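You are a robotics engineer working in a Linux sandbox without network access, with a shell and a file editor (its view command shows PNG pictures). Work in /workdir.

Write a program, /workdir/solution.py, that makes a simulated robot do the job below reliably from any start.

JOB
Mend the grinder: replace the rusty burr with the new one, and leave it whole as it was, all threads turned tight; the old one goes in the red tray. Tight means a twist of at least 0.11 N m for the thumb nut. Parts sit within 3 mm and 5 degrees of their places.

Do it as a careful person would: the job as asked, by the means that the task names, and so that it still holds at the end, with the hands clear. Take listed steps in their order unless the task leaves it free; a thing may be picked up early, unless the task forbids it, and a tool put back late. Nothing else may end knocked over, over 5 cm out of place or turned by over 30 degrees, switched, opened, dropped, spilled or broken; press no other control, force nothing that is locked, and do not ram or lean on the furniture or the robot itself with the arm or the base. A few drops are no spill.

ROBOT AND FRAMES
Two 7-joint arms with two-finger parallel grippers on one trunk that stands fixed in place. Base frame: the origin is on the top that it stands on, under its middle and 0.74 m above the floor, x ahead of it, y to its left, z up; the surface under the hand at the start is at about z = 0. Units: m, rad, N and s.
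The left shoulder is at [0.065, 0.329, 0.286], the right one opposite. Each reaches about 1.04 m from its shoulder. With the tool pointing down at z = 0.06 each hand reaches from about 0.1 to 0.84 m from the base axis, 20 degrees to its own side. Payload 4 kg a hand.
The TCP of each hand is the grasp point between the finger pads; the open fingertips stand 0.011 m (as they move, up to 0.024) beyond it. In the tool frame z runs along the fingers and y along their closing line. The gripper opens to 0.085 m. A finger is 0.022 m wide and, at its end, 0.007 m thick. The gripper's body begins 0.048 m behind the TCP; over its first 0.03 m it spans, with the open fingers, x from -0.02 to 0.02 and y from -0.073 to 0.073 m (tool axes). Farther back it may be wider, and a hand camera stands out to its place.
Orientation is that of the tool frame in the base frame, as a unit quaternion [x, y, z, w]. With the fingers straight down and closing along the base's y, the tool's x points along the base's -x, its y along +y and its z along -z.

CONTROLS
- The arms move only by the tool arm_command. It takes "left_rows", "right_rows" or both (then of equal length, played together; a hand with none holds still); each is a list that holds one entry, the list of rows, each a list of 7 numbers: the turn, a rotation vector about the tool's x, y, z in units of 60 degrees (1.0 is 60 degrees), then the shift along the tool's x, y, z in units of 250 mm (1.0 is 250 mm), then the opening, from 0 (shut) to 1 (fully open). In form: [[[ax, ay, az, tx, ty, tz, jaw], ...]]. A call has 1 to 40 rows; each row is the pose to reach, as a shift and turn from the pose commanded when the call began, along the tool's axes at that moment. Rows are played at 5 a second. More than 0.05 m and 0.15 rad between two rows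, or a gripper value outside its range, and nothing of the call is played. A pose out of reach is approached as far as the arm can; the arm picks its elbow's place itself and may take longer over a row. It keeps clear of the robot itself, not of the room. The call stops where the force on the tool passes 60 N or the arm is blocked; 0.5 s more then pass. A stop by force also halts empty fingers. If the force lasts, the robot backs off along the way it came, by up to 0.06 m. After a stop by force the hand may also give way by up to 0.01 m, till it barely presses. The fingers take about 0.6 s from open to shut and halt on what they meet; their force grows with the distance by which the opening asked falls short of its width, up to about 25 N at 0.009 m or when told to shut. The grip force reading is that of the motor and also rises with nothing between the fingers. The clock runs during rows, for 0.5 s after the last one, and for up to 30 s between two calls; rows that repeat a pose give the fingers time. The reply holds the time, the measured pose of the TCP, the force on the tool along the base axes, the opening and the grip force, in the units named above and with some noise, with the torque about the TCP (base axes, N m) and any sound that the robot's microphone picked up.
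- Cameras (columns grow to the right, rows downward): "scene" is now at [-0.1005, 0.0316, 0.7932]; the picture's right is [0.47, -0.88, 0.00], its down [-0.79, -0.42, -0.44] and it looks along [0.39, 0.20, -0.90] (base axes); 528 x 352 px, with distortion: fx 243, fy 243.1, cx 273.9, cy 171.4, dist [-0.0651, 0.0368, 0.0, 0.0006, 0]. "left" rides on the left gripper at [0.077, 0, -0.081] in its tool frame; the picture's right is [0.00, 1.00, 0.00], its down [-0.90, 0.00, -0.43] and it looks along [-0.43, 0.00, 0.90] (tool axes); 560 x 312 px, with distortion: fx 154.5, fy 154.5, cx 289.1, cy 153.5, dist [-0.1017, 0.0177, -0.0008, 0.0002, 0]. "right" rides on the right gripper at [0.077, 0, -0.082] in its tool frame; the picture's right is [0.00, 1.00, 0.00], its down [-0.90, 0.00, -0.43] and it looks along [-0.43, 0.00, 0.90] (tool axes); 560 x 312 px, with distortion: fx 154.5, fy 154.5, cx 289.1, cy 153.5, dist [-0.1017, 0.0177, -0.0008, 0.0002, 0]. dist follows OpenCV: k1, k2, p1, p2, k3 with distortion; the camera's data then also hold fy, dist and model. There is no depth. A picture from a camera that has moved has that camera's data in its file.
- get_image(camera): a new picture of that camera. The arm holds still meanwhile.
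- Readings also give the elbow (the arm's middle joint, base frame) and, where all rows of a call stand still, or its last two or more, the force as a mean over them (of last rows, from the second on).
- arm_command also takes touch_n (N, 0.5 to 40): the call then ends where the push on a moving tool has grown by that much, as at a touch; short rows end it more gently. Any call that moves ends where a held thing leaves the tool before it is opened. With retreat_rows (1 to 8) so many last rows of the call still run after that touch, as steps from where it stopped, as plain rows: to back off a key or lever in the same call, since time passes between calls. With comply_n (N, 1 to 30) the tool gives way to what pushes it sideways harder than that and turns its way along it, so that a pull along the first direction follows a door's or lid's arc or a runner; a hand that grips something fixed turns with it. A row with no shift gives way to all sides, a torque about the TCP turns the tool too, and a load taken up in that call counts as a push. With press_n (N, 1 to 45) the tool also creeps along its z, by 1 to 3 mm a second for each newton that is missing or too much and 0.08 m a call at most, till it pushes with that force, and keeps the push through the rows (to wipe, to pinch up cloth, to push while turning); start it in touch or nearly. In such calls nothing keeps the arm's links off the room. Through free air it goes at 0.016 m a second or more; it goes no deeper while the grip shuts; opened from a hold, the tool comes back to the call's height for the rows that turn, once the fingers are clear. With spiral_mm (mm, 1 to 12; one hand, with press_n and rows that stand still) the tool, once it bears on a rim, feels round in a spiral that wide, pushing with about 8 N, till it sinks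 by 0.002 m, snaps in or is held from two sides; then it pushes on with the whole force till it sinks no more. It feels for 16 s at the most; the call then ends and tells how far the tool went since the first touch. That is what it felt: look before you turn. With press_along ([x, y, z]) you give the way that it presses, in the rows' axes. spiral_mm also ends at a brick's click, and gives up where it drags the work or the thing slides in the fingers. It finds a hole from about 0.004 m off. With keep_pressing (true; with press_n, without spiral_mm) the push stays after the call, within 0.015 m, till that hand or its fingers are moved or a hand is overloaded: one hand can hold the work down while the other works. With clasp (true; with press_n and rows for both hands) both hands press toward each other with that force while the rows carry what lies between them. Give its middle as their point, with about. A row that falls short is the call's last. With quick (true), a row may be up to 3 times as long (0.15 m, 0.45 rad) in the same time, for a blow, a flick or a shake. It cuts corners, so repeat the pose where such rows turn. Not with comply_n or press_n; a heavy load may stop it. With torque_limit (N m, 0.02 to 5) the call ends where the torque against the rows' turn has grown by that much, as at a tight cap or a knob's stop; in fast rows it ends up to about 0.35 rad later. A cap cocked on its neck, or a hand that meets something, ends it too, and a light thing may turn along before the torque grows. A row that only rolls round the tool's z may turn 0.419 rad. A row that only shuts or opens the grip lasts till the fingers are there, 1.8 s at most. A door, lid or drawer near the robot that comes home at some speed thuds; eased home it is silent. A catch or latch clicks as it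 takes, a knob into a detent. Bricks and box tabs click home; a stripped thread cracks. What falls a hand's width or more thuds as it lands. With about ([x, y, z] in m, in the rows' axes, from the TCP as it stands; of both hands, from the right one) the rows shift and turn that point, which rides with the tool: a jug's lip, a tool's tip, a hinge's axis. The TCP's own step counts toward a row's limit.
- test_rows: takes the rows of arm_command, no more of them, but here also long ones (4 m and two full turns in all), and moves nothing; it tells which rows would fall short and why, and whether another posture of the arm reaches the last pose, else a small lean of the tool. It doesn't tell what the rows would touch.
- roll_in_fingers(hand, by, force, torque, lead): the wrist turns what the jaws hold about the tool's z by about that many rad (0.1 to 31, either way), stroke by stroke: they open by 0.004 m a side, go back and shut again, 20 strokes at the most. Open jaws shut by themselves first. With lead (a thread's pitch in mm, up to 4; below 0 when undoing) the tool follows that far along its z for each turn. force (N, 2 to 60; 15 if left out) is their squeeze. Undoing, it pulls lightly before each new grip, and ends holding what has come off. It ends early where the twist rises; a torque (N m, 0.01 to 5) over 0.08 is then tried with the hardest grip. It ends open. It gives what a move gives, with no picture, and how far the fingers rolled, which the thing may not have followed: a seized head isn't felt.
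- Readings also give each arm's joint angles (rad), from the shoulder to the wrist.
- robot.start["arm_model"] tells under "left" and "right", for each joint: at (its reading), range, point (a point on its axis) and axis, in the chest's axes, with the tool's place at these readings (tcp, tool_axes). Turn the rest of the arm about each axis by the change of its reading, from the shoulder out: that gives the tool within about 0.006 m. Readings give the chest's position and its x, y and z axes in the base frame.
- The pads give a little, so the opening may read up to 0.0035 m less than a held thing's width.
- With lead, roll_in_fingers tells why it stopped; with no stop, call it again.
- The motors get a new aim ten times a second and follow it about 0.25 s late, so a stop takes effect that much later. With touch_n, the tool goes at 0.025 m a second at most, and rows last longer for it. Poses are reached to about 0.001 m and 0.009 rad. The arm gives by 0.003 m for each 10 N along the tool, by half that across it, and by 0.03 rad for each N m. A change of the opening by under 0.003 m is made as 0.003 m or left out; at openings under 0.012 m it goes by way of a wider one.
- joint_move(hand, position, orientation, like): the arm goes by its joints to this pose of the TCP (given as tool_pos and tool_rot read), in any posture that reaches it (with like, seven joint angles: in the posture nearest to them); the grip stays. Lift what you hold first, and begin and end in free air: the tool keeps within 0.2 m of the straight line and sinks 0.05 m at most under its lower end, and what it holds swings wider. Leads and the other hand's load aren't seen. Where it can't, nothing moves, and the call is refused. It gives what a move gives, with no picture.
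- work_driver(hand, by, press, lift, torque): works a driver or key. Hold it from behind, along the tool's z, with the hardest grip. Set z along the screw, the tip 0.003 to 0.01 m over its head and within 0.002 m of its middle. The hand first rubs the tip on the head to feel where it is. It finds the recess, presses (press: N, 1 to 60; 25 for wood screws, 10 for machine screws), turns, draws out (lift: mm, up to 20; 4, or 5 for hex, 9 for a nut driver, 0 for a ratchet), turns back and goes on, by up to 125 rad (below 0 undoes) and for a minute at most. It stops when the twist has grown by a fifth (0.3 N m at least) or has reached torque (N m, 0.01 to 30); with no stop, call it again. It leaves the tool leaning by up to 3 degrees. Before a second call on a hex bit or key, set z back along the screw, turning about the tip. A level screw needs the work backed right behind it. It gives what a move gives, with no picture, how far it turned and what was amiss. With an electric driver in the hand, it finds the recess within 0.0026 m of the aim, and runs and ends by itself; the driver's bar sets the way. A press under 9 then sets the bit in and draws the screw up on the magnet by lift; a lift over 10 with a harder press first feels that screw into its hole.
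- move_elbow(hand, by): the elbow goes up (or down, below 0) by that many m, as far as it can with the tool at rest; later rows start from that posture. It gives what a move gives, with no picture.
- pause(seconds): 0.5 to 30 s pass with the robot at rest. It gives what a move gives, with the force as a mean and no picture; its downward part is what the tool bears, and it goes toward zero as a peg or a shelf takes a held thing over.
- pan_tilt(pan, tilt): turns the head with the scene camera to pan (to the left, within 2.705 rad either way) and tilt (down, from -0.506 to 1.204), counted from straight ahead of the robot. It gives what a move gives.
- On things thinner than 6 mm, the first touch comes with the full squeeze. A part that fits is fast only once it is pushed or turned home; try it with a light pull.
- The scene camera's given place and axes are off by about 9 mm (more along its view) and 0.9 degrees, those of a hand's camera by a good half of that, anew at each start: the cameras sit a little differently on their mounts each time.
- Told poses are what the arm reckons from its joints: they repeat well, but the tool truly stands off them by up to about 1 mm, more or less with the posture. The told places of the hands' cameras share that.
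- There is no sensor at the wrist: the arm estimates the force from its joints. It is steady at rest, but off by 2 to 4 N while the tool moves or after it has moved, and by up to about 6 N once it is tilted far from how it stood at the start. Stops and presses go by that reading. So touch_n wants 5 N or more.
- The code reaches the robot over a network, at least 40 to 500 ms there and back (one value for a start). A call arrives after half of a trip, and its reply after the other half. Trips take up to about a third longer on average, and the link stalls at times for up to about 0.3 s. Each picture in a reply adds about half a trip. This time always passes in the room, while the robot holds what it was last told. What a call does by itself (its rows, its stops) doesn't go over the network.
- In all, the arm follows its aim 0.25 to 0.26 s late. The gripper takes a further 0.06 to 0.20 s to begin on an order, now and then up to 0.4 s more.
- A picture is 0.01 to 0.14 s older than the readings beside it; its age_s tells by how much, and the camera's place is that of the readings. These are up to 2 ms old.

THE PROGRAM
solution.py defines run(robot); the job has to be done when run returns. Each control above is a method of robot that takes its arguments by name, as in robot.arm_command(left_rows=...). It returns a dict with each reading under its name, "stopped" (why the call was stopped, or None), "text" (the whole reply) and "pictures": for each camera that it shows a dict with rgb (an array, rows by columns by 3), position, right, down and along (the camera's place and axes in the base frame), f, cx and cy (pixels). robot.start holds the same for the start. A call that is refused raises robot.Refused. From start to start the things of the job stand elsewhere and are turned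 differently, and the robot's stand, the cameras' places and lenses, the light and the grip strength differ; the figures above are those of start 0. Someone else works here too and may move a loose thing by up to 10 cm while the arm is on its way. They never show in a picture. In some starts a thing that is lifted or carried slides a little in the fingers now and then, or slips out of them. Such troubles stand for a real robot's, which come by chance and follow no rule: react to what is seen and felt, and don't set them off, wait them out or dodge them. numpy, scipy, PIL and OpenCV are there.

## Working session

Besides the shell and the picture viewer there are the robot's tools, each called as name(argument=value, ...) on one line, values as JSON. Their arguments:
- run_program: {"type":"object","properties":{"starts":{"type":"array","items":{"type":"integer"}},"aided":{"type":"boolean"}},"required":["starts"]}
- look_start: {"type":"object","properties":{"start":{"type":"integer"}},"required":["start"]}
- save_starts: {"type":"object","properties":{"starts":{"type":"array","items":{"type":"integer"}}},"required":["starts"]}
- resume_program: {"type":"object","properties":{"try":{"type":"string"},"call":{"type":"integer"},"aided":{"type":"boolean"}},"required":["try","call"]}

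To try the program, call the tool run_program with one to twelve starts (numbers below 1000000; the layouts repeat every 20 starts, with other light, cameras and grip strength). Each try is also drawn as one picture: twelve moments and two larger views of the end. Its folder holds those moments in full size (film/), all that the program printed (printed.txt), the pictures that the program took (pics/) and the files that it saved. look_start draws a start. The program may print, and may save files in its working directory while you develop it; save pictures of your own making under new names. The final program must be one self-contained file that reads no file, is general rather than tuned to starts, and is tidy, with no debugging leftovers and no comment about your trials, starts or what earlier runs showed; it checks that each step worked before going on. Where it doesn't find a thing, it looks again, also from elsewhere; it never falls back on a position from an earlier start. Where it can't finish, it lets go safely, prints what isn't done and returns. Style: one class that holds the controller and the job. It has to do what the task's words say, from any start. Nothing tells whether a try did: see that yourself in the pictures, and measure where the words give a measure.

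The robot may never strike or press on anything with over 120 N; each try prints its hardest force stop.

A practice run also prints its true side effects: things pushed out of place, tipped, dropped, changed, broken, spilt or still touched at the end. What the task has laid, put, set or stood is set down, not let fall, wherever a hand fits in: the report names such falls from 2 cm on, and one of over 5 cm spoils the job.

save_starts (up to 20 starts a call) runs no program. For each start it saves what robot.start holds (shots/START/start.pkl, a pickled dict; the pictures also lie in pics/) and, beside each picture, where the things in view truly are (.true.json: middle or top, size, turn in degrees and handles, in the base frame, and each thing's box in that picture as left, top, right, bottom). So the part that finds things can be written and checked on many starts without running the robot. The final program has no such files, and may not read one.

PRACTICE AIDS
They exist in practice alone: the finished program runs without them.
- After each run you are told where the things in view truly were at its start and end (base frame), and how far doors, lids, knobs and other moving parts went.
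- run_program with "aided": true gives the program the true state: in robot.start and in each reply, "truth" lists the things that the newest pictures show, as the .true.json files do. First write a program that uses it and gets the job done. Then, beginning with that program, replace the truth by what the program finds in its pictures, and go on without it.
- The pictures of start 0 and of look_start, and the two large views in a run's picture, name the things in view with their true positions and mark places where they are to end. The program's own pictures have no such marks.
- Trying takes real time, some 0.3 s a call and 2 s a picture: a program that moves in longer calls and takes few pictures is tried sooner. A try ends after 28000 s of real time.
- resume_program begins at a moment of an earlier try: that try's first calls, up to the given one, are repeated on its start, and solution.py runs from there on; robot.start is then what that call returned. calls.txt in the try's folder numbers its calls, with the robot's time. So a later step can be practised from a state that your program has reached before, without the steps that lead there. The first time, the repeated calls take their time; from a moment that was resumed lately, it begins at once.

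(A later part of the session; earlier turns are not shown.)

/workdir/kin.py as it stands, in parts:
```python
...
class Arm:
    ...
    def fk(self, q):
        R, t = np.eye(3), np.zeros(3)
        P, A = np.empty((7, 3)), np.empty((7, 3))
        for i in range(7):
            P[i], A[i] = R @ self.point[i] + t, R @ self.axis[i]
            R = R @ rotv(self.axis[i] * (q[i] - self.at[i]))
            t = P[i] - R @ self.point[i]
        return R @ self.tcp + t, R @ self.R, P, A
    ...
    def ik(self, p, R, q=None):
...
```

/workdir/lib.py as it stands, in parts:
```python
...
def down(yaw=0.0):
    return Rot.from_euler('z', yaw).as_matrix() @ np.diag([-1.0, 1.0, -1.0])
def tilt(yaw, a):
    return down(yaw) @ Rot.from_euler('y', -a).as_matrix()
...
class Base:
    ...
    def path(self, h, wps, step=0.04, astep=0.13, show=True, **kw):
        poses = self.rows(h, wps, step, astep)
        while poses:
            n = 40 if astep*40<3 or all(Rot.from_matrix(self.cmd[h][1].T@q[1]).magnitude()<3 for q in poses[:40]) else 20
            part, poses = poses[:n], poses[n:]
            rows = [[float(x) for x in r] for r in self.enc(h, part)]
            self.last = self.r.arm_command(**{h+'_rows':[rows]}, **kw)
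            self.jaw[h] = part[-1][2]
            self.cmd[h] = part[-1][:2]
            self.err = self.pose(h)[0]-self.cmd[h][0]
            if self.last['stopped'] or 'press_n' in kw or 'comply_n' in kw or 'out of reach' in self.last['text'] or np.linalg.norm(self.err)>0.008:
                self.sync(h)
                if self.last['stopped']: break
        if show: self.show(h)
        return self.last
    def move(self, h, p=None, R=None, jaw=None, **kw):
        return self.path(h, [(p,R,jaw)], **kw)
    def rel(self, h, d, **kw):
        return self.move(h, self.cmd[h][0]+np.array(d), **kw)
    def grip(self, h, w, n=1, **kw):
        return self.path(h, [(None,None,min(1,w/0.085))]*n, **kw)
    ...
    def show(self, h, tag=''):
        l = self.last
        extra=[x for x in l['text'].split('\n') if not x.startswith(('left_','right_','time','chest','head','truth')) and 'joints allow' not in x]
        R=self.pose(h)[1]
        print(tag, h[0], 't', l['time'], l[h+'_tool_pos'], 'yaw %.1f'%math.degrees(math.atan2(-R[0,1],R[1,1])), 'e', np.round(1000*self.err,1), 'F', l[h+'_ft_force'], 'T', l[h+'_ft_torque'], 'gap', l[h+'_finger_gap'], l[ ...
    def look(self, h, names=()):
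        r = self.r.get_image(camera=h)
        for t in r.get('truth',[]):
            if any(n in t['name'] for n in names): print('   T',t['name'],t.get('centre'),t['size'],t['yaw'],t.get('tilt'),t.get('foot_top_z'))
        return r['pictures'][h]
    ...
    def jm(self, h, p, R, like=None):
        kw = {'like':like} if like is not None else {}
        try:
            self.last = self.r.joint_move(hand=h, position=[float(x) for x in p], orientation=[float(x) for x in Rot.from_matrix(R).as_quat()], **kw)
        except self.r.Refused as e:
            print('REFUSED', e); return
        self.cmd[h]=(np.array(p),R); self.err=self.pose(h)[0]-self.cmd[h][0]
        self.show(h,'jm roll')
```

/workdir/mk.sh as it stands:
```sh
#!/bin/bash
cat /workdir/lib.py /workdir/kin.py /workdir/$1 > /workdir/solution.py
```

```bash
cd /workdir; head -56 runs/011*/printed.txt | cut -c1-230; ls runs/011*/pics/*.png | xargs -n1 basename | tr '\n' ' '
```

```text
True
 r t 189.0 [0.3483, -0.0877, 0.2201] yaw 0.2 e [0.3 0.3 0.1] F [-1.7, 1.2, -2.1] T [-0.06, -0.19, -0.04] gap 0.0179 0.2   
REFUSED it found no way there; nothing moved
jm roll r t 193.3 [0.3913, -0.0876, 0.1999] yaw -89.8 e [ 0.1  0.4 -0.1] F [-0.7, -0.5, -1.9] T [0.08, -0.05, -0.13] gap 0.0179 0.0   [0.599, 0.356, -0.035, 1.791, 0.01, 0.995, 0.937]
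 r t 195.0 [0.391, -0.0881, 0.1347] yaw -89.8 e [-0.2 -0.1 -0.3] F [-1.4, 0.2, -0.2] T [-0.14, -0.17, 0.08] gap 0.0179 0.1   
 r t 196.4 [0.3909, -0.0882, 0.1351] yaw -89.8 e [-0.3 -0.2  0.1] F [-0.8, 0.3, -0.1] T [-0.17, -0.13, 0.06] gap 0.0045 34.5   
 r t 197.9 [0.391, -0.0876, 0.1511] yaw -89.7 e [-0.2  0.4  0.1] F [-0.9, 0.1, -3.4] T [-0.04, -0.05, 0.09] gap 0.0045 35.2   
 r t 199.2 [0.3908, -0.088, 0.2308] yaw -89.8 e [-0.4  0.  -0.2] F [-0.2, 0.7, -1.3] T [-0.17, 0.09, 0.0] gap 0.0 28.8 STOP ['stopped in row 3 (right hand): the held thing left the tool; the commanded pose is now the measured one'
REFUSED it found no way there; nothing moved
   T mill hopper [0.357, -0.089, 0.103] [0.09, 0.09, 0.045] -112.0 14 [0.068, 0.138]
 r t 202.0 [0.4135, 0.0276, 0.1284] yaw -89.3 e [ -9.7 -72.4  62.4] F [-4.9, -36.4, 27.2] T [5.51, -0.42, 0.91] gap 0.0 28.7  ['right hand out of reach, approached as far as the arm can: row 6 (row 6: the arm would meet the other 
 r t 203.0 [0.4133, 0.0275, 0.1283] yaw -89.5 e [ -9.9 -72.5  70.3] F [-4.8, -36.4, 27.3] T [5.51, -0.35, 0.92] gap 0.0 28.8  ['right hand out of reach, approached as far as the arm can: row 1 (row 1: the arm would meet the other 
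 r t 204.4 [0.4133, 0.0273, 0.1284] yaw -89.5 e [ 0.  -0.2  0.1] F [-5.5, -36.0, 26.6] T [5.45, -0.38, 0.92] gap 0.0179 0.1   
 r t 205.5 [0.4159, 0.0326, 0.1462] yaw -89.6 e [  2.6   5.1 -12.1] F [-5.6, -36.3, 9.0] T [4.07, -0.4, 0.69] gap 0.0179 0.1   
   T mill hopper [0.357, -0.089, 0.103] [0.09, 0.09, 0.045] -112.0 14 [0.068, 0.138]
 r t 207.7 [0.4167, 0.0552, 0.2645] yaw -90.5 e [  0.8  22.6 -11.7] F [-1.5, -15.2, -8.7] T [-0.96, -0.3, 0.34] gap 0.0179 0.3   
 r t 209.9 [0.3514, -0.0816, 0.2224] yaw -49.2 e [0.8 9.5 2.4] F [0.2, 0.7, -1.5] T [0.0, 0.21, 0.05] gap 0.0669 0.1   
 r t 211.1 [0.3512, -0.0919, 0.1688] yaw -49.2 e [ 0.6 -0.8 -1.2] F [-0.1, -0.2, -0.2] T [-0.12, 0.06, -0.02] gap 0.0669 0.0   
 r t 213.6 [0.3504, -0.0912, 0.1533] yaw -49.2 e [-0.2 -0.1 54.3] F [-1.1, -1.3, 1.4] T [0.13, 0.1, 0.1] gap 0.0669 1.4 STOP ["stopped in row 2 (right hand): the force on the tool changed by as much as was asked; the commanded pos
 r t 215.7 [0.3499, -0.0923, 0.1521] yaw -49.3 e [-0.5 -1.1 -1.2] F [-2.1, -3.4, -0.5] T [-0.15, 0.31, 0.02] gap 0.0099 38.2   
   T ring burr [0.349, -0.087, 0.074] [0.051, 0.051, 0.023] -114.0 0 [0.062, 0.085]
 r t 217.6 [0.3514, -0.092, 0.1688] yaw -49.3 e [ 1.  -0.8 -0.5] F [-0.5, -0.2, -13.6] T [0.03, 0.02, -0.02] gap 0.0099 37.3   
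   T ring burr [0.351, -0.086, 0.09] [0.051, 0.051, 0.023] -114.0 1 [0.078, 0.102]
   T rusty burr [0.351, -0.086, 0.097] [0.041, 0.041, 0.036] -114.0 1 [0.078, 0.115]
 r t 219.6 [0.3508, -0.0921, 0.2638] yaw -49.3 e [ 0.4 -0.9 -0.5] F [-0.1, -0.2, -13.1] T [0.04, 0.14, 0.08] gap 0.0099 38.0   
   T ring burr [0.351, -0.086, 0.185] [0.051, 0.051, 0.023] -115.0 1 [0.173, 0.198]
 r t 222.9 [0.2406, 0.0794, 0.2095] yaw -49.2 e [ 0.6 -0.6 -0.5] F [-1.0, -0.4, -12.5] T [-0.19, 0.1, 0.02] gap 0.0096 37.8   
 r t 224.8 [0.2455, 0.0835, 0.1599] yaw -49.9 e [  5.5   3.5 117.9] F [-1.3, -2.5, -4.1] T [-0.13, -0.34, 0.09] gap 0.0096 37.9 STOP ['stops so far: 1, the hardest at 68 N', 'stopped in row 4 (right hand): the force on the tool pa
 r t 226.5 [0.2441, 0.082, 0.1594] yaw -49.9 e [  4.1   2.  125.4] F [-0.3, -2.7, -10.2] T [-0.24, -0.13, 0.15] gap 0.0096 38.1 STOP ['stops so far: 1, the hardest at 68 N', 'stopped in row 1 (right hand): the force on the tool ch
 r t 227.9 [0.24, 0.0852, 0.1612] yaw -49.3 e [-4.1  3.2  1.8] F [-6.8, -2.8, -1.1] T [0.15, -0.16, 0.03] gap 0.0656 0.1  ['stops so far: 1, the hardest at 68 N'] 
 r t 228.9 [0.2446, 0.0851, 0.1915] yaw -49.7 e [0.5 3.1 2.1] F [0.6, -0.3, -0.6] T [0.09, 0.11, 0.11] gap 0.0659 0.0  ['stops so far: 1, the hardest at 68 N'] 
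   T ring burr [0.254, 0.1, 0.074] [0.051, 0.051, 0.023] -124.0 0 [0.062, 0.085]
 r t 231.8 [0.2422, 0.0831, 0.329] yaw -49.8 e [-1.9  1.1 -0.4] F [1.6, -0.1, -1.4] T [0.14, 0.27, 0.11] gap 0.0659 0.1  ['stops so far: 1, the hardest at 68 N'] 
 r t 234.0 [0.3511, -0.09, 0.1994] yaw -49.7 e [-0.8  2.6 -0.6] F [-0.2, 0.6, -1.1] T [-0.11, 0.12, 0.3] gap 0.0339 0.0  ['stops so far: 1, the hardest at 68 N'] 
 r t 235.0 [0.3509, -0.09, 0.1691] yaw -49.5 e [-1.   2.6 -0.9] F [0.0, -0.3, -1.1] T [-0.06, 0.08, -0.03] gap 0.0339 0.1  ['stops so far: 1, the hardest at 68 N'] 
 r t 238.6 [0.3515, -0.0897, 0.112] yaw -49.7 e [-0.4  2.9  0. ] F [0.3, 0.6, -0.1] T [-0.09, -0.09, 0.25] gap 0.0339 0.0  ['stops so far: 1, the hardest at 68 N'] 
 r t 240.5 [0.3515, -0.09, 0.1117] yaw -49.8 e [-0.4  2.6 -0.3] F [0.0, 0.5, 0.2] T [-0.11, -0.07, 0.23] gap 0.0 30.3  ['stops so far: 1, the hardest at 68 N'] 
   T rusty burr [0.254, 0.1, 0.08] [0.041, 0.041, 0.036] -125.0 0 [0.062, 0.098]
 r t 242.4 [0.352, -0.0898, 0.1282] yaw -49.8 e [0.1 2.8 0.2] F [0.3, -0.3, -2.5] T [0.13, 0.18, 0.04] gap 0.0 30.5  ['stops so far: 1, the hardest at 68 N'] 
   T rusty burr [0.254, 0.1, 0.08] [0.041, 0.041, 0.036] -125.0 0 [0.062, 0.098]
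 r t 244.3 [0.3517, -0.0904, 0.2232] yaw -49.8 e [-0.2  2.2  0.2] F [0.4, -0.4, -1.8] T [0.24, 0.1, 0.1] gap 0.0 30.5  ['stops so far: 1, the hardest at 68 N'] 
   T coffee grinder [0.254, 0.101, 0.079] [0.132, 0.132, 0.159] -124.0 0 [0.0, 0.159]
   T rusty burr [0.254, 0.1, 0.08] [0.041, 0.041, 0.036] -125.0 0 [0.062, 0.098]
 r t 246.1 [0.3904, -0.1365, 0.2227] yaw -49.6 e [-0.2  1.9 -0.3] F [-0.1, 0.3, -0.8] T [-0.04, -0.03, 0.06] gap 0.0 30.5  ['stops so far: 1, the hardest at 68 N'] 
 r t 247.8 [0.3513, -0.0904, 0.2226] yaw -49.7 e [-0.6  2.2 -0.4] F [0.4, -1.2, -0.3] T [0.02, -0.01, -0.02] gap 0.0 30.1  ['stops so far: 1, the hardest at 68 N'] 
 r t 248.8 [0.3518, -0.09, 0.213] yaw -49.7 e [-0.6  3.2  0. ] F [-0.6, -0.9, 0.3] T [0.04, -0.07, 0.01] gap 0.0 30.0  ['stops so far: 1, the hardest at 68 N'] 
 r t 251.3 [0.3517, -0.0903, 0.17] yaw -49.7 e [-0.7  2.9  0. ] F [-0.8, 0.2, 0.1] T [-0.11, -0.07, 0.03] gap 0.0 30.5  ['stops so far: 1, the hardest at 68 N'] 
   T coffee grinder [0.254, 0.101, 0.079] [0.132, 0.132, 0.159] -124.0 0 [0.0, 0.159]
   T rusty burr [0.254, 0.1, 0.08] [0.041, 0.041, 0.036] -125.0 0 [0.062, 0.098]
 r t 253.1 [0.3521, -0.0905, 0.2138] yaw -49.8 e [-0.3  2.7  0.8] F [-0.9, -0.7, -1.5] T [-0.02, -0.04, -0.05] gap 0.0 30.4  ['stops so far: 1, the hardest at 68 N'] 
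 r t 254.1 [0.3529, -0.0915, 0.2133] yaw -49.7 e [0.1 2.2 0.3] F [-1.2, -0.5, -0.9] T [-0.05, -0.2, 0.02] gap 0.0 30.1  ['stops so far: 1, the hardest at 68 N'] 
 r t 256.7 [0.352, -0.0913, 0.17] yaw -49.7 e [-0.8  2.4  0. ] F [-0.6, -1.0, -0.6] T [0.15, 0.0, 0.02] gap 0.0 29.9  ['stops so far: 1, the hardest at 68 N'] 
   T coffee grinder [0.254, 0.101, 0.079] [0.132, 0.132, 0.159] -124.0 0 [0.0, 0.159]
   T rusty burr [0.254, 0.1, 0.08] [0.041, 0.041, 0.036] -125.0 0 [0.062, 0.098]
 r t 258.5 [0.3525, -0.0912, 0.213] yaw -49.8 e [-0.3  2.5  0. ] F [-0.1, 0.2, -1.6] T [0.09, 0.05, 0.0] gap 0.0 30.2  ['stops so far: 1, the hardest at 68 N'] 
 r t 259.6 [0.3534, -0.0923, 0.2128] yaw -49.7 e [-0.1  2.2 -0.2] F [-0.1, 0.3, -1.5] T [0.1, 0.02, 0.0] gap 0.0 29.7  ['stops so far: 1, the hardest at 68 N'] 
116_left.png 120_right.png 127_right.png 132_right.png 137_right.png 139_right.png 141_right.png 143_right.png 145_right.png 149_right.png 153_right.png 158_right.png 160_right.png 162_right.png 164_right.png 166_right.png 168_right.png 173_right.png 177_right.png 182_right.png 
```

```bash
cd /workdir && python3 - <<'E'
s=open('lib.py').read()
s=s.replace("        if show: self.show(h)\n        return self.last","        if show: self.show(h)\n        if 'out of reach' in self.last['text'] or (self.last['stopped'] and 'touch_n' not in kw): raise RuntimeError(self.last['text'][-400:])\n        return self.last")
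s=s.replace("print('REFUSED', e); return","raise")
s=s.replace("and 'joints allow' not in x]","and 'joints allow' not in x and 'stops so far' not in x]")
open('lib.py','w').write(s)
E
cat > e8.py <<'E'

def run(robot):
    b = Base(robot)
    h='right'
    g = np.array([0.348,-0.088,0.0]); gy=math.radians(-114)
    Z=lambda z: np.array([0,0,z])
    L=Arm(robot.start,'left'); A=Arm(robot.start,'right')
    b.move(h,g+Z(0.22),down(0),0.018/0.085)
    q=[0,-0.2,0,0.7,0,1.2,0]; p,R,_,_=L.fk(q); print(p)
    b.jm('left',p,R,like=q)
    def jm(p,R): b.jm(h,p,R,like=[float(x) for x in A.ik(p,R)])
    jm(g+[0.0432,0,0.2],down(-math.pi/2))
    for z,step in ((0.135,0.04),(0.1335,0.04)):
        b.move(h,g+[0.0432,0,z])
        b.grip(h,0)
        b.rel(h,Z(0.016),step=0.008);  b.look(h,['mill hopper'])
        b.rel(h,Z(0.04),step=step); b.look(h,['mill hopper'])
        b.rel(h,Z(0.04),step=step); b.look(h,['mill hopper'])
        b.path(h,[(b.cmd[h][0]+d,None,None) for d in (Z(0.04),Z(0),Z(0.04),Z(0))]); b.look(h,['mill hopper'])
        b.move(h,g+[0.0432,0,z+0.016]); b.move(h,g+[0.0432,0,z],touch_n=5); b.grip(h,0.018); b.look(h,['mill hopper'])
    b.rel(h,Z(0.06)); b.move(h,g+Z(0.195),None,0.055/0.085); b.move(h,g+Z(0.127)); b.grip(h,0.085,2)
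    b.rel(h,Z(0.016),step=0.008);  b.look(h,['mill hopper'])
    b.rel(h,Z(0.08)); b.look(h,['mill hopper'])
    b.path(h,[(b.cmd[h][0]+d,None,None) for d in (Z(0.04),Z(0),Z(0.04),Z(0))]); b.look(h,['mill hopper'])
    jm(np.array([0.38,0.10,0.223]),down(-math.pi/2)); b.look(h,['mill hopper'])
E
./mk.sh e8.py
```

```text
(no output)
```

resume_program(try="runs/008_start10", call=85, aided=true)

```text
start 10: the program ran to its end; ended at 247 s after 43 calls; force stops 0; side effects: none; picture: runs/012_start10/film.png
truly, at the start (base frame, m): coffee grinder middle [0.348, -0.088, 0.079], turned -114.0 degrees; grounds drawer middle [0.329, -0.08, 0.031], turned -114.0 degrees; new burr middle [0.309, -0.305, 0.022], turned 23.0 degrees; mill hopper middle [0.348, -0.088, 0.097], turned -114.0 degrees; hopper cover middle [0.348, -0.088, 0.125], turned -114.0 degrees; mill crank middle [0.331, -0.127, 0.153], turned -114.0 degrees; thumb nut middle [0.348, -0.088, 0.157], turned -114.0 degrees; scrap tray top [0.326, 0.28, 0.004], turned -78.0 degrees; mill leaflet middle [0.608, -0.021, 0.133], turned -82.0 degrees; spares tray middle [0.309, -0.305, 0.006], turned -67.0 degrees; red tray middle [0.326, 0.28, 0.013], turned -78.0 degrees
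truly, at the end (base frame, m): coffee grinder middle [0.348, -0.088, 0.079], turned -114.0 degrees; grounds drawer middle [0.33, -0.08, 0.031], turned -114.0 degrees; new burr middle [0.309, -0.305, 0.022], turned 23.0 degrees; ring burr middle [0.349, -0.087, 0.074], turned -115.0 degrees; mill hopper middle [0.35, -0.087, 0.097], turned -115.0 degrees; hopper cover middle [0.211, -0.179, 0.012], turned -112.0 degrees; mill crank middle [0.424, -0.29, 0.017], turned -114.0 degrees; thumb nut middle [0.203, -0.08, 0.01], turned -42.0 degrees; rusty burr middle [0.348, -0.088, 0.08], turned -114.0 degrees; scrap tray top [0.326, 0.28, 0.004], turned -78.0 degrees; red tray middle [0.326, 0.28, 0.013], turned -78.0 degrees; mill leaflet middle [0.608, -0.021, 0.133], turned -82.0 degrees
-114.0 3 [0.085, 0.135]
 r t 224.1 [0.3908, -0.0883, 0.1893] yaw -89.8 e [-0.4 -0.3 -0.2] F [-0.3, -0.3, -2.1] T [0.11, -0.07, -0.04] gap 0.0048 36.2   
   T mill hopper [0.35, -0.088, 0.15] [0.09, 0.09, 0.045] -114.0 3 [0.125, 0.176]
 r t 225.8 [0.391, -0.0885, 0.2301] yaw -89.8 e [-0.2 -0.5  0.6] F [-0.6, 0.0, -2.3] T [0.01, -0.1, -0.08] gap 0.0048 34.7   
   T mill hopper [0.35, -0.088, 0.191] [0.09, 0.09, 0.045] -114.0 3 [0.166, 0.216]
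 r t 227.9 [0.3918, -0.0879, 0.2304] yaw -89.8 e [0.6 0.1 0.9] F [-0.5, -0.6, -2.8] T [0.15, -0.13, 0.0] gap 0.0048 35.1   
   T mill hopper [0.351, -0.088, 0.191] [0.09, 0.09, 0.045] -114.0 3 [0.166, 0.216]
 r t 229.8 [0.3911, -0.0883, 0.1489] yaw -89.8 e [-0.1 -0.3 -0.6] F [-0.2, 1.1, -2.3] T [-0.15, 0.1, 0.03] gap 0.0048 35.3   
 r t 231.3 [0.3916, -0.0877, 0.1349] yaw -89.8 e [0.4 0.3 1.4] F [1.3, 0.2, 1.1] T [0.03, 0.33, 0.13] gap 0.0048 35.5   
 r t 232.7 [0.3906, -0.0882, 0.1333] yaw -89.8 e [-0.6 -0.2 -0.2] F [0.6, 0.1, -0.1] T [0.02, 0.19, 0.22] gap 0.0179 0.0   
   T mill hopper [0.35, -0.088, 0.097] [0.09, 0.09, 0.045] -114.0 0 [0.074, 0.119]
 r t 234.4 [0.3916, -0.0884, 0.1937] yaw -89.8 e [ 0.4 -0.4  0.2] F [-0.9, 0.3, -1.7] T [-0.06, -0.07, 0.09] gap 0.0179 0.1   
 r t 235.6 [0.3485, -0.0884, 0.1944] yaw -89.8 e [ 0.5 -0.4 -0.6] F [-1.7, 0.0, -1.6] T [-0.02, -0.12, 0.05] gap 0.0547 0.0   
 r t 236.8 [0.3479, -0.0877, 0.1266] yaw -89.8 e [-0.1  0.3 -0.4] F [-0.1, -0.5, -1.7] T [0.08, -0.15, 0.13] gap 0.0547 0.0   
 r t 238.4 [0.3478, -0.0876, 0.128] yaw -89.8 e [-0.2  0.4  1. ] F [-1.4, -0.2, 1.6] T [-0.04, -0.08, 0.16] gap 0.0864 0.2   
 r t 239.8 [0.3481, -0.0875, 0.143] yaw -89.8 e [ 0.1  0.5 -0. ] F [-1.7, -0.4, -2.2] T [0.13, -0.13, 0.08] gap 0.0851 0.0   
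   T mill hopper [0.35, -0.087, 0.097] [0.09, 0.09, 0.045] -115.0 0 [0.074, 0.119]
 r t 241.8 [0.348, -0.0882, 0.2231] yaw -89.8 e [ 0.  -0.2  0.1] F [-0.1, 0.9, -1.5] T [0.03, 0.05, 0.16] gap 0.0851 0.0   
   T mill hopper [0.35, -0.087, 0.097] [0.09, 0.09, 0.045] -115.0 0 [0.074, 0.119]
 r t 243.9 [0.3483, -0.0877, 0.2235] yaw -89.9 e [0.3 0.3 0.5] F [-0.9, 0.2, -0.7] T [-0.15, -0.13, 0.07] gap 0.0851 0.1   
   T mill hopper [0.35, -0.087, 0.097] [0.09, 0.09, 0.045] -115.0 0 [0.074, 0.119]
jm roll r t 246.8 [0.3801, 0.1007, 0.2225] yaw -89.9 e [ 0.1  0.7 -0.5] F [-2.3, -0.7, 0.8] T [0.15, -0.45, 0.01] gap 0.0851 0.1   [0.908, 0.607, -0.04, 1.286, 0.024, 1.251, 0.625]
   T mill hopper [0.35, -0.087, 0.097] [0.09, 0.09, 0.045] -115.0 0 [0.074, 0.119]
```

```bash
cd /workdir; head -26 runs/012*/printed.txt | cut -c1-230
```

```text
 r t 189.5 [0.3482, -0.0877, 0.22] yaw 0.3 e [0.2 0.3 0. ] F [-1.8, 0.9, -1.7] T [-0.09, -0.15, 0.0] gap 0.0184 0.1   
[0.43388023 0.32862107 0.93417801]
jm roll l t 199.5 [0.4336, 0.3286, 0.9349] yaw -179.8 e [-0.3 -0.   0.7] F [0.9, -1.0, -1.2] T [0.07, -0.28, 0.13] gap 0.0851 0.0   [-0.024, -0.197, -0.014, 0.693, -0.009, 1.208, 0.003]
jm roll r t 203.5 [0.3913, -0.0878, 0.1997] yaw -89.8 e [ 0.1  0.2 -0.3] F [-1.1, -0.3, -1.3] T [-0.11, -0.15, 0.16] gap 0.0184 0.0   [0.607, 0.354, -0.03, 1.792, 0.012, 0.991, 0.932]
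 r t 204.7 [0.3909, -0.0882, 0.1348] yaw -89.9 e [-0.3 -0.2 -0.2] F [-1.6, 0.3, 0.0] T [-0.05, -0.16, 0.15] gap 0.0184 0.2   
 r t 206.2 [0.3908, -0.0881, 0.135] yaw -89.9 e [-0.4 -0.1  0. ] F [-1.4, 0.7, 0.4] T [-0.08, -0.2, 0.15] gap 0.0045 34.7   
 r t 207.6 [0.3913, -0.088, 0.1516] yaw -89.8 e [0.1 0.  0.6] F [-1.3, 0.2, -2.4] T [-0.2, -0.34, 0.01] gap 0.0045 34.8   
   T mill hopper [0.35, -0.088, 0.113] [0.09, 0.09, 0.045] -113.0 0 [0.09, 0.136]
 r t 209.3 [0.3912, -0.0882, 0.1912] yaw -89.8 e [ 0.  -0.2  0.2] F [-0.6, 1.3, -3.2] T [-0.22, -0.05, -0.08] gap 0.0045 35.2   
   T mill hopper [0.35, -0.088, 0.152] [0.09, 0.09, 0.045] -113.0 0 [0.129, 0.175]
 r t 211.0 [0.3909, -0.088, 0.2313] yaw -89.8 e [-0.3  0.   0.3] F [-0.5, 0.9, -3.2] T [-0.26, 0.04, -0.12] gap 0.0045 34.9   
   T mill hopper [0.349, -0.088, 0.193] [0.09, 0.09, 0.045] -113.0 1 [0.17, 0.216]
 r t 213.2 [0.391, -0.0876, 0.2314] yaw -89.8 e [-0.2  0.4  0.4] F [-1.3, -0.5, -2.0] T [0.27, -0.13, 0.07] gap 0.0045 34.7   
   T mill hopper [0.349, -0.088, 0.193] [0.09, 0.09, 0.045] -113.0 1 [0.169, 0.216]
 r t 215.1 [0.3912, -0.088, 0.1508] yaw -89.8 e [ 0.   0.  -0.2] F [-0.1, -0.2, -1.4] T [-0.04, 0.02, -0.03] gap 0.0045 35.0   
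 r t 216.6 [0.3913, -0.0879, 0.1352] yaw -89.8 e [0.1 0.1 0.2] F [1.0, 0.1, 1.2] T [0.02, -0.06, 0.06] gap 0.0045 34.7   
 r t 218.0 [0.3909, -0.088, 0.1349] yaw -89.8 e [-0.3  0.  -0.1] F [-0.2, 0.2, 0.8] T [-0.01, -0.07, 0.04] gap 0.0179 0.0   
   T mill hopper [0.349, -0.088, 0.097] [0.09, 0.09, 0.045] -113.0 0 [0.074, 0.119]
 r t 219.6 [0.3909, -0.0879, 0.1338] yaw -89.8 e [-0.3  0.1  0.3] F [0.2, 0.2, 0.9] T [0.04, 0.06, 0.01] gap 0.0179 0.0   
 r t 221.0 [0.391, -0.0879, 0.134] yaw -89.9 e [-0.2  0.1  0.5] F [0.9, 0.4, 3.0] T [-0.04, 0.21, 0.08] gap 0.0051 35.3   
 r t 222.4 [0.3917, -0.0877, 0.1496] yaw -89.8 e [0.5 0.3 0.1] F [0.1, -0.7, -1.8] T [0.01, 0.14, 0.0] gap 0.0048 35.2   
   T mill hopper [0.351, -0.088, 0.11] [0.09, 0.09, 0.045] -114.0 3 [0.085, 0.135]
 r t 224.1 [0.3908, -0.0883, 0.1893] yaw -89.8 e [-0.4 -0.3 -0.2] F [-0.3, -0.3, -2.1] T [0.11, -0.07, -0.04] gap 0.0048 36.2   
   T mill hopper [0.35, -0.088, 0.15] [0.09, 0.09, 0.045] -114.0 3 [0.125, 0.176]
 r t 225.8 [0.391, -0.0885, 0.2301] yaw -89.8 e [-0.2 -0.5  0.6] F [-0.6, 0.0, -2.3] T [0.01, -0.1, -0.08] gap 0.0048 34.7   
   T mill hopper [0.35, -0.088, 0.191] [0.09, 0.09, 0.045] -114.0 3 [0.166, 0.216]
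```

```bash
cd /workdir && cat > e8.py <<'E'

def run(robot):
    b = Base(robot)
    h='right'
    g = np.array([0.348,-0.088,0.0]); gy=math.radians(-114)
    Z=lambda z: np.array([0,0,z])
    L=Arm(robot.start,'left'); A=Arm(robot.start,'right')
    b.move(h,g+Z(0.22),down(0),0.018/0.085)
    b.move('left',[0.40,0.25,0.35],tilt(-0.8,0.3))
    def jm(p,R): b.jm(h,p,R,like=[float(x) for x in A.ik(p,R)])
    jm(g+[0.0432,0,0.2],down(-math.pi/2))
    b.move(h,g+[0.0432,0,0.1355])
    b.grip(h,0)
    b.rel(h,Z(0.016),step=0.008)
    b.rel(h,Z(0.08),step=0.02)
    s=np.array([0.38,0.08,0])
    jm(s+[0.0432,0,0.231],down(-math.pi/2))
    b.look(h,['mill hopper'])
    b.move(h,s+[0.0432,0,0.066])
    b.move(h,s+[0.0432,0,0.058],touch_n=5)
    b.grip(h,0.018)
    b.rel(h,Z(0.03)); b.look(h,['mill hopper'])
    b.rel(h,Z(0.13))
    yaw=-0.87; R=tilt(yaw,-math.radians(30)); u=np.array([math.cos(yaw),math.sin(yaw),0])
    b.move(h,g+0.004*u+Z(0.22),R,0.066/0.085)
    b.move(h,g+0.004*u+Z(0.17)); b.look(h)
    b.move(h,g+0.004*u+Z(0.099),step=0.02,touch_n=10); b.look(h)
    if b.last['stopped']: return
    b.grip(h,0); b.look(h,['ring'])
    b.rel(h,Z(0.016),step=0.008); b.look(h,['ring','rusty'])
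    b.rel(h,Z(0.095),step=0.02); b.look(h,['ring'])
    s=np.array([0.24,0.08,0])
    b.move(h,s+Z(0.21)); b.move(h,s+Z(0.042)); b.look(h)
    b.move(h,s+Z(0.034),touch_n=5)
    b.grip(h,0.066); b.rel(h,Z(0.03)); b.look(h,['ring'])
    b.rel(h,Z(0.14))
    b.move(h,g+0.006*u+Z(0.20),R,0.034/0.085)
    b.move(h,g+0.006*u+Z(0.17)); b.look(h)
    b.move(h,g+0.006*u+Z(0.112),step=0.02,touch_n=10); b.look(h)
    if b.last['stopped']: return
    b.grip(h,0); b.look(h,['rusty'])
    b.rel(h,Z(0.016),step=0.008); b.look(h,['rusty'])
    b.rel(h,Z(0.095),step=0.02); b.look(h,['rusty','grinder'])
    b.rel(h,0.06*u); b.look(h)
    b.rel(h,-0.06*u)
    for off in (0.0008,0.0015,0.0025):
        b.move(h,g+(0.006+off)*u+Z(0.213))
        b.move(h,g+(0.006+off)*u+Z(0.17),touch_n=6); b.look(h,['rusty','grinder'])
        b.move(h,g+(0.006+off)*u+Z(0.213))
E
./mk.sh e8.py
```

```text
(no output)
```

resume_program(try="runs/008_start10", call=85, aided=true)

```text
start 10: the program ran to its end; ended at 267 s after 60 calls; force stops 0; side effects: mill rusty is still touched; picture: runs/013_start10/film.png
truly, at the start (base frame, m): coffee grinder middle [0.348, -0.088, 0.079], turned -114.0 degrees; grounds drawer middle [0.329, -0.08, 0.031], turned -114.0 degrees; new burr middle [0.309, -0.305, 0.022], turned 23.0 degrees; mill hopper middle [0.348, -0.088, 0.097], turned -114.0 degrees; hopper cover middle [0.348, -0.088, 0.125], turned -114.0 degrees; mill crank middle [0.331, -0.127, 0.153], turned -114.0 degrees; thumb nut middle [0.348, -0.088, 0.157], turned -114.0 degrees; scrap tray top [0.326, 0.28, 0.004], turned -78.0 degrees; mill leaflet middle [0.608, -0.021, 0.133], turned -82.0 degrees; spares tray middle [0.309, -0.305, 0.006], turned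 -67.0 degrees; red tray middle [0.326, 0.28, 0.013], turned -78.0 degrees
truly, at the end (base frame, m): coffee grinder middle [0.348, -0.088, 0.079], turned -114.0 degrees; grounds drawer middle [0.329, -0.08, 0.031], turned -114.0 degrees; new burr middle [0.309, -0.305, 0.022], turned 23.0 degrees; ring burr middle [0.238, 0.084, 0.012], turned -111.0 degrees; mill hopper middle [0.381, 0.08, 0.023], turned -118.0 degrees; hopper cover middle [0.211, -0.179, 0.012], turned -112.0 degrees; mill crank middle [0.424, -0.29, 0.017], turned -114.0 degrees; thumb nut middle [0.203, -0.08, 0.01], turned -42.0 degrees; rusty burr middle [0.351, -0.09, 0.18], turned -115.0 degrees; scrap tray top [0.326, 0.28, 0.004], turned -78.0 degrees; mill leaflet middle [0.608, -0.021, 0.133], turned -82.0 degrees; spares tray middle [0.309, -0.305, 0.006], turned -67.0 degrees; red tray middle [0.326, 0.28, 0.013], turned -78.0 degrees
0.078, 0.114]
 r t 249.5 [0.3522, -0.0926, 0.2231] yaw -49.8 e [ 0.3 -0.   0.1] F [-0.3, 0.4, -2.4] T [0.03, 0.07, -0.07] gap 0.0179 37.7   
   T coffee grinder [0.348, -0.088, 0.079] [0.132, 0.132, 0.159] -114.0 0 [0.0, 0.159]
   T rusty burr [0.349, -0.088, 0.191] [0.041, 0.041, 0.036] -115.0 0 [0.172, 0.209]
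 r t 251.2 [0.3911, -0.1389, 0.2237] yaw -49.9 e [ 0.5 -0.5  0.7] F [-1.2, 0.7, -1.7] T [-0.12, -0.09, -0.03] gap 0.0179 37.7   
 r t 252.9 [0.3512, -0.0927, 0.2235] yaw -49.8 e [-0.7 -0.1  0.5] F [-0.2, -1.0, -1.9] T [0.01, 0.05, -0.02] gap 0.0179 38.1   
 r t 253.9 [0.3523, -0.0934, 0.2136] yaw -49.8 e [-0.1 -0.2  0.6] F [0.1, -0.8, -0.2] T [-0.09, 0.08, 0.11] gap 0.0179 37.8   
 r t 256.5 [0.3515, -0.0934, 0.1696] yaw -49.7 e [-0.9 -0.2 -0.4] F [-3.0, -1.1, 0.1] T [0.13, 0.08, 0.05] gap 0.0179 38.1   
   T coffee grinder [0.348, -0.088, 0.079] [0.132, 0.132, 0.159] -114.0 0 [0.0, 0.159]
   T rusty burr [0.348, -0.088, 0.137] [0.041, 0.041, 0.036] -115.0 0 [0.119, 0.156]
 r t 258.2 [0.3531, -0.0934, 0.2137] yaw -49.9 e [ 0.7 -0.2  0.7] F [0.0, 0.1, -3.1] T [0.13, 0.02, -0.06] gap 0.0179 37.2   
 r t 259.2 [0.3526, -0.0933, 0.2133] yaw -49.8 e [-0.2  0.4  0.3] F [0.0, 0.1, -3.1] T [0.13, 0.04, -0.04] gap 0.0179 37.5   
 r t 261.2 [0.3524, -0.0932, 0.1948] yaw -49.7 e [-0.4  0.5 24.8] F [-1.6, -0.8, 0.8] T [-0.09, 0.11, -0.02] gap 0.0179 37.4 STOP ["stopped in row 2 (right hand): the force on the tool changed by as much as was asked; the commanded pose now lies on the row's lin"] 
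   T coffee grinder [0.348, -0.088, 0.079] [0.132, 0.132, 0.159] -114.0 0 [0.0, 0.159]
   T rusty burr [0.349, -0.089, 0.163] [0.041, 0.041, 0.036] -115.0 0 [0.144, 0.181]
 r t 262.7 [0.353, -0.0939, 0.213] yaw -49.9 e [ 0.2 -0.2  0. ] F [-0.8, -0.3, -2.3] T [0.21, 0.13, 0.07] gap 0.0179 38.0   
 r t 263.7 [0.3545, -0.0947, 0.2133] yaw -49.8 e [ 1.  -0.2  0.3] F [-0.3, 0.1, -1.4] T [0.01, 0.12, -0.06] gap 0.0179 38.1   
 r t 265.7 [0.3529, -0.0945, 0.1955] yaw -49.7 e [-0.6 -0.  25.5] F [-0.6, 0.5, -0.4] T [0.13, -0.03, 0.06] gap 0.0179 38.1 STOP ["stopped in row 2 (right hand): the force on the tool changed by as much as was asked; the commanded pose now lies on the row's lin"] 
   T coffee grinder [0.348, -0.088, 0.079] [0.132, 0.132, 0.159] -114.0 0 [0.0, 0.159]
   T rusty burr [0.35, -0.089, 0.163] [0.041, 0.041, 0.036] -115.0 1 [0.145, 0.181]
 r t 267.1 [0.3551, -0.0947, 0.2126] yaw -49.8 e [ 1.6 -0.2 -0.4] F [0.3, -0.5, -1.2] T [-0.12, 0.03, -0.1] gap 0.0179 37.9
```

```bash
cd /workdir; head -42 runs/013*/printed.txt | cut -c1-170;  ls runs/013*/pics/*.png | xargs -n1 basename | tr '\n' ' '
```

```text
 r t 189.0 [0.3476, -0.0877, 0.2199] yaw 0.2 e [-0.4  0.3 -0.1] F [-1.8, 1.2, -2.0] T [-0.09, -0.22, -0.05] gap 0.0179 0.2   
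 l t 191.6 [0.4002, 0.2499, 0.3507] yaw -46.0 e [ 0.2 -0.1  0.7] F [-1.0, 0.2, -1.0] T [-0.12, -0.35, 0.03] gap 0.0851 0.1   
jm roll r t 195.7 [0.3909, -0.0881, 0.2001] yaw -90.2 e [-0.3 -0.1  0.1] F [-0.8, 0.3, -1.6] T [-0.15, 0.0, 0.0] gap 0.0179 0.2   [0.602, 0.356, -0.033, 1.789, 0.012, 0.9
 r t 196.9 [0.3914, -0.0877, 0.1352] yaw -90.1 e [ 0.2  0.3 -0.3] F [-0.6, 0.4, -1.6] T [0.07, -0.09, 0.04] gap 0.0179 0.0   
 r t 198.3 [0.3914, -0.0878, 0.1357] yaw -90.1 e [0.2 0.2 0.2] F [-1.2, 0.3, -1.0] T [0.07, -0.07, 0.05] gap 0.0045 34.7   
 r t 199.7 [0.3914, -0.0882, 0.1517] yaw -90.1 e [ 0.2 -0.2  0.2] F [0.0, 1.3, -2.8] T [-0.18, -0.04, 0.15] gap 0.0045 34.9   
 r t 201.5 [0.3911, -0.0881, 0.2319] yaw -90.1 e [-0.1 -0.1  0.4] F [0.4, 1.0, -2.8] T [0.05, -0.01, 0.11] gap 0.0045 34.6   
jm roll r t 204.0 [0.4233, 0.0803, 0.2306] yaw -90.1 e [ 0.1  0.3 -0.4] F [-0.7, -0.1, -1.9] T [-0.03, -0.02, -0.11] gap 0.0045 34.5   [0.817, 0.627, -0.049, 1.225, 0.03,
   T mill hopper [0.382, 0.08, 0.191] [0.09, 0.09, 0.045] -114.0 0 [0.168, 0.214]
 r t 206.4 [0.4231, 0.0801, 0.0653] yaw -90.1 e [-0.1  0.1 -0.7] F [-1.0, 0.2, -1.8] T [-0.05, -0.16, 0.15] gap 0.004 34.3   
 r t 207.9 [0.423, 0.0802, 0.0626] yaw -90.1 e [-0.2  0.2  4.6] F [-1.3, 0.2, -1.4] T [-0.18, -0.25, 0.12] gap 0.004 33.8 STOP ["stopped in row 1 (right hand): the force 
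 r t 209.1 [0.4232, 0.0804, 0.0631] yaw -90.1 e [0.2 0.2 0.5] F [-1.4, 0.1, -0.3] T [-0.15, -0.2, 0.15] gap 0.0179 0.2   
 r t 210.1 [0.4235, 0.0799, 0.093] yaw -90.1 e [ 0.5 -0.3  0.4] F [-0.5, 0.5, -1.3] T [-0.06, -0.04, 0.1] gap 0.0179 0.1   
   T mill hopper [0.381, 0.08, 0.023] [0.09, 0.09, 0.045] -118.0 0 [0.0, 0.045]
 r t 212.2 [0.4223, 0.0796, 0.2234] yaw -90.1 e [-0.7 -0.6  0.8] F [-0.6, 0.1, -2.0] T [-0.03, -0.03, 0.11] gap 0.0179 0.1   
 r t 214.4 [0.3503, -0.0916, 0.2198] yaw -49.8 e [-0.3 -0.5 -0.2] F [0.0, 0.2, -0.8] T [-0.06, 0.1, 0.22] gap 0.0664 0.2   
 r t 215.7 [0.3506, -0.0915, 0.169] yaw -49.8 e [ 0.  -0.4 -1. ] F [0.5, 0.9, -0.9] T [-0.16, 0.3, 0.29] gap 0.0664 0.1   
 r t 219.8 [0.3508, -0.0912, 0.0989] yaw -49.8 e [ 0.2 -0.1 -0.1] F [-0.5, -0.2, 0.1] T [0.01, 0.07, 0.16] gap 0.0664 0.1   
 r t 222.0 [0.3507, -0.0913, 0.0989] yaw -49.8 e [ 0.1 -0.2 -0.1] F [-0.5, -0.8, 0.1] T [0.11, 0.05, 0.01] gap 0.0509 37.2   
   T ring burr [0.349, -0.087, 0.074] [0.051, 0.051, 0.023] -114.0 0 [0.062, 0.085]
 r t 223.7 [0.3511, -0.0914, 0.1149] yaw -49.8 e [ 0.5 -0.3 -0.1] F [-0.4, -1.0, -2.8] T [0.09, 0.01, -0.07] gap 0.0509 37.8   
   T ring burr [0.349, -0.088, 0.089] [0.051, 0.051, 0.023] -114.0 0 [0.078, 0.101]
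   T rusty burr [0.348, -0.088, 0.08] [0.041, 0.041, 0.036] -114.0 0 [0.062, 0.098]
 r t 226.0 [0.3507, -0.0911, 0.2099] yaw -49.8 e [ 0.1 -0.  -0.1] F [-0.1, 0.0, -2.0] T [0.01, -0.01, 0.07] gap 0.0509 37.5   
   T ring burr [0.349, -0.087, 0.184] [0.051, 0.051, 0.023] -111.0 0 [0.173, 0.196]
 r t 228.5 [0.2398, 0.08, 0.2098] yaw -49.8 e [-0.2  0.  -0.2] F [1.2, -0.3, -1.1] T [-0.05, 0.13, 0.13] gap 0.0509 37.8   
 r t 230.3 [0.2401, 0.0794, 0.0413] yaw -49.9 e [ 0.1 -0.6 -0.7] F [-0.4, -1.2, -1.3] T [0.1, -0.07, -0.01] gap 0.0509 37.6   
 r t 232.2 [0.2401, 0.0794, 0.0371] yaw -49.8 e [ 0.1 -0.6  3.1] F [-0.2, -1.8, -0.8] T [0.27, -0.01, -0.05] gap 0.0509 37.6 STOP ["stopped in row 1 (right hand): the for
 r t 233.4 [0.2401, 0.0794, 0.037] yaw -49.8 e [ 0.   0.  -0.1] F [-0.4, -1.6, -1.2] T [0.3, -0.02, -0.05] gap 0.0659 0.1   
 r t 234.4 [0.2403, 0.0794, 0.0679] yaw -49.9 e [0.2 0.  0.8] F [-0.3, -0.2, -1.6] T [0.01, 0.07, 0.06] gap 0.0659 0.1   
   T ring burr [0.238, 0.084, 0.012] [0.051, 0.051, 0.023] -111.0 0 [0.0, 0.023]
 r t 236.6 [0.2395, 0.0801, 0.2067] yaw -49.8 e [-0.6  0.7 -0.4] F [-0.1, -0.8, -1.2] T [0.14, 0.06, -0.05] gap 0.0659 0.0   
 r t 238.6 [0.3527, -0.0934, 0.2007] yaw -49.8 e [ 0.8 -0.8  0.7] F [0.1, -0.2, -0.4] T [0.08, -0.06, 0.19] gap 0.0339 0.1   
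 r t 239.6 [0.3512, -0.0924, 0.17] yaw -49.8 e [-0.7  0.2  0. ] F [-0.5, -0.5, -0.6] T [0.12, -0.04, 0.1] gap 0.0339 0.1   
 r t 243.2 [0.3518, -0.0924, 0.1121] yaw -49.8 e [-0.1  0.2  0.1] F [1.3, 0.3, -2.0] T [0.0, 0.38, 0.06] gap 0.0339 0.0   
 r t 245.1 [0.3517, -0.0926, 0.1125] yaw -49.8 e [-0.2 -0.   0.5] F [0.3, -0.4, -1.9] T [-0.11, 0.38, 0.16] gap 0.0179 37.6   
   T rusty burr [0.349, -0.088, 0.08] [0.041, 0.041, 0.036] -115.0 0 [0.062, 0.098]
 r t 247.2 [0.3515, -0.0926, 0.1282] yaw -49.7 e [-0.4 -0.   0.2] F [-1.6, -1.0, -1.9] T [-0.02, -0.2, 0.12] gap 0.0179 37.5   
   T rusty burr [0.349, -0.088, 0.096] [0.041, 0.041, 0.036] -115.0 0 [0.078, 0.114]
 r t 249.5 [0.3522, -0.0926, 0.2231] yaw -49.8 e [ 0.3 -0.   0.1] F [-0.3, 0.4, -2.4] T [0.03, 0.07, -0.07] gap 0.0179 37.7   
   T coffee grinder [0.348, -0.088, 0.079] [0.132, 0.132, 0.159] -114.0 0 [0.0, 0.159]
   T rusty burr [0.349, -0.088, 0.191] [0.041, 0.041, 0.036] -115.0 0 [0.172, 0.209]
116_left.png 126_right.png 132_right.png 136_right.png 138_right.png 141_right.png 143_right.png 145_right.png 148_right.png 153_right.png 157_right.png 159_right.png 162_right.png 164_right.png 166_right.png 168_right.png 172_right.png 177_right.png 181_right.png 
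```

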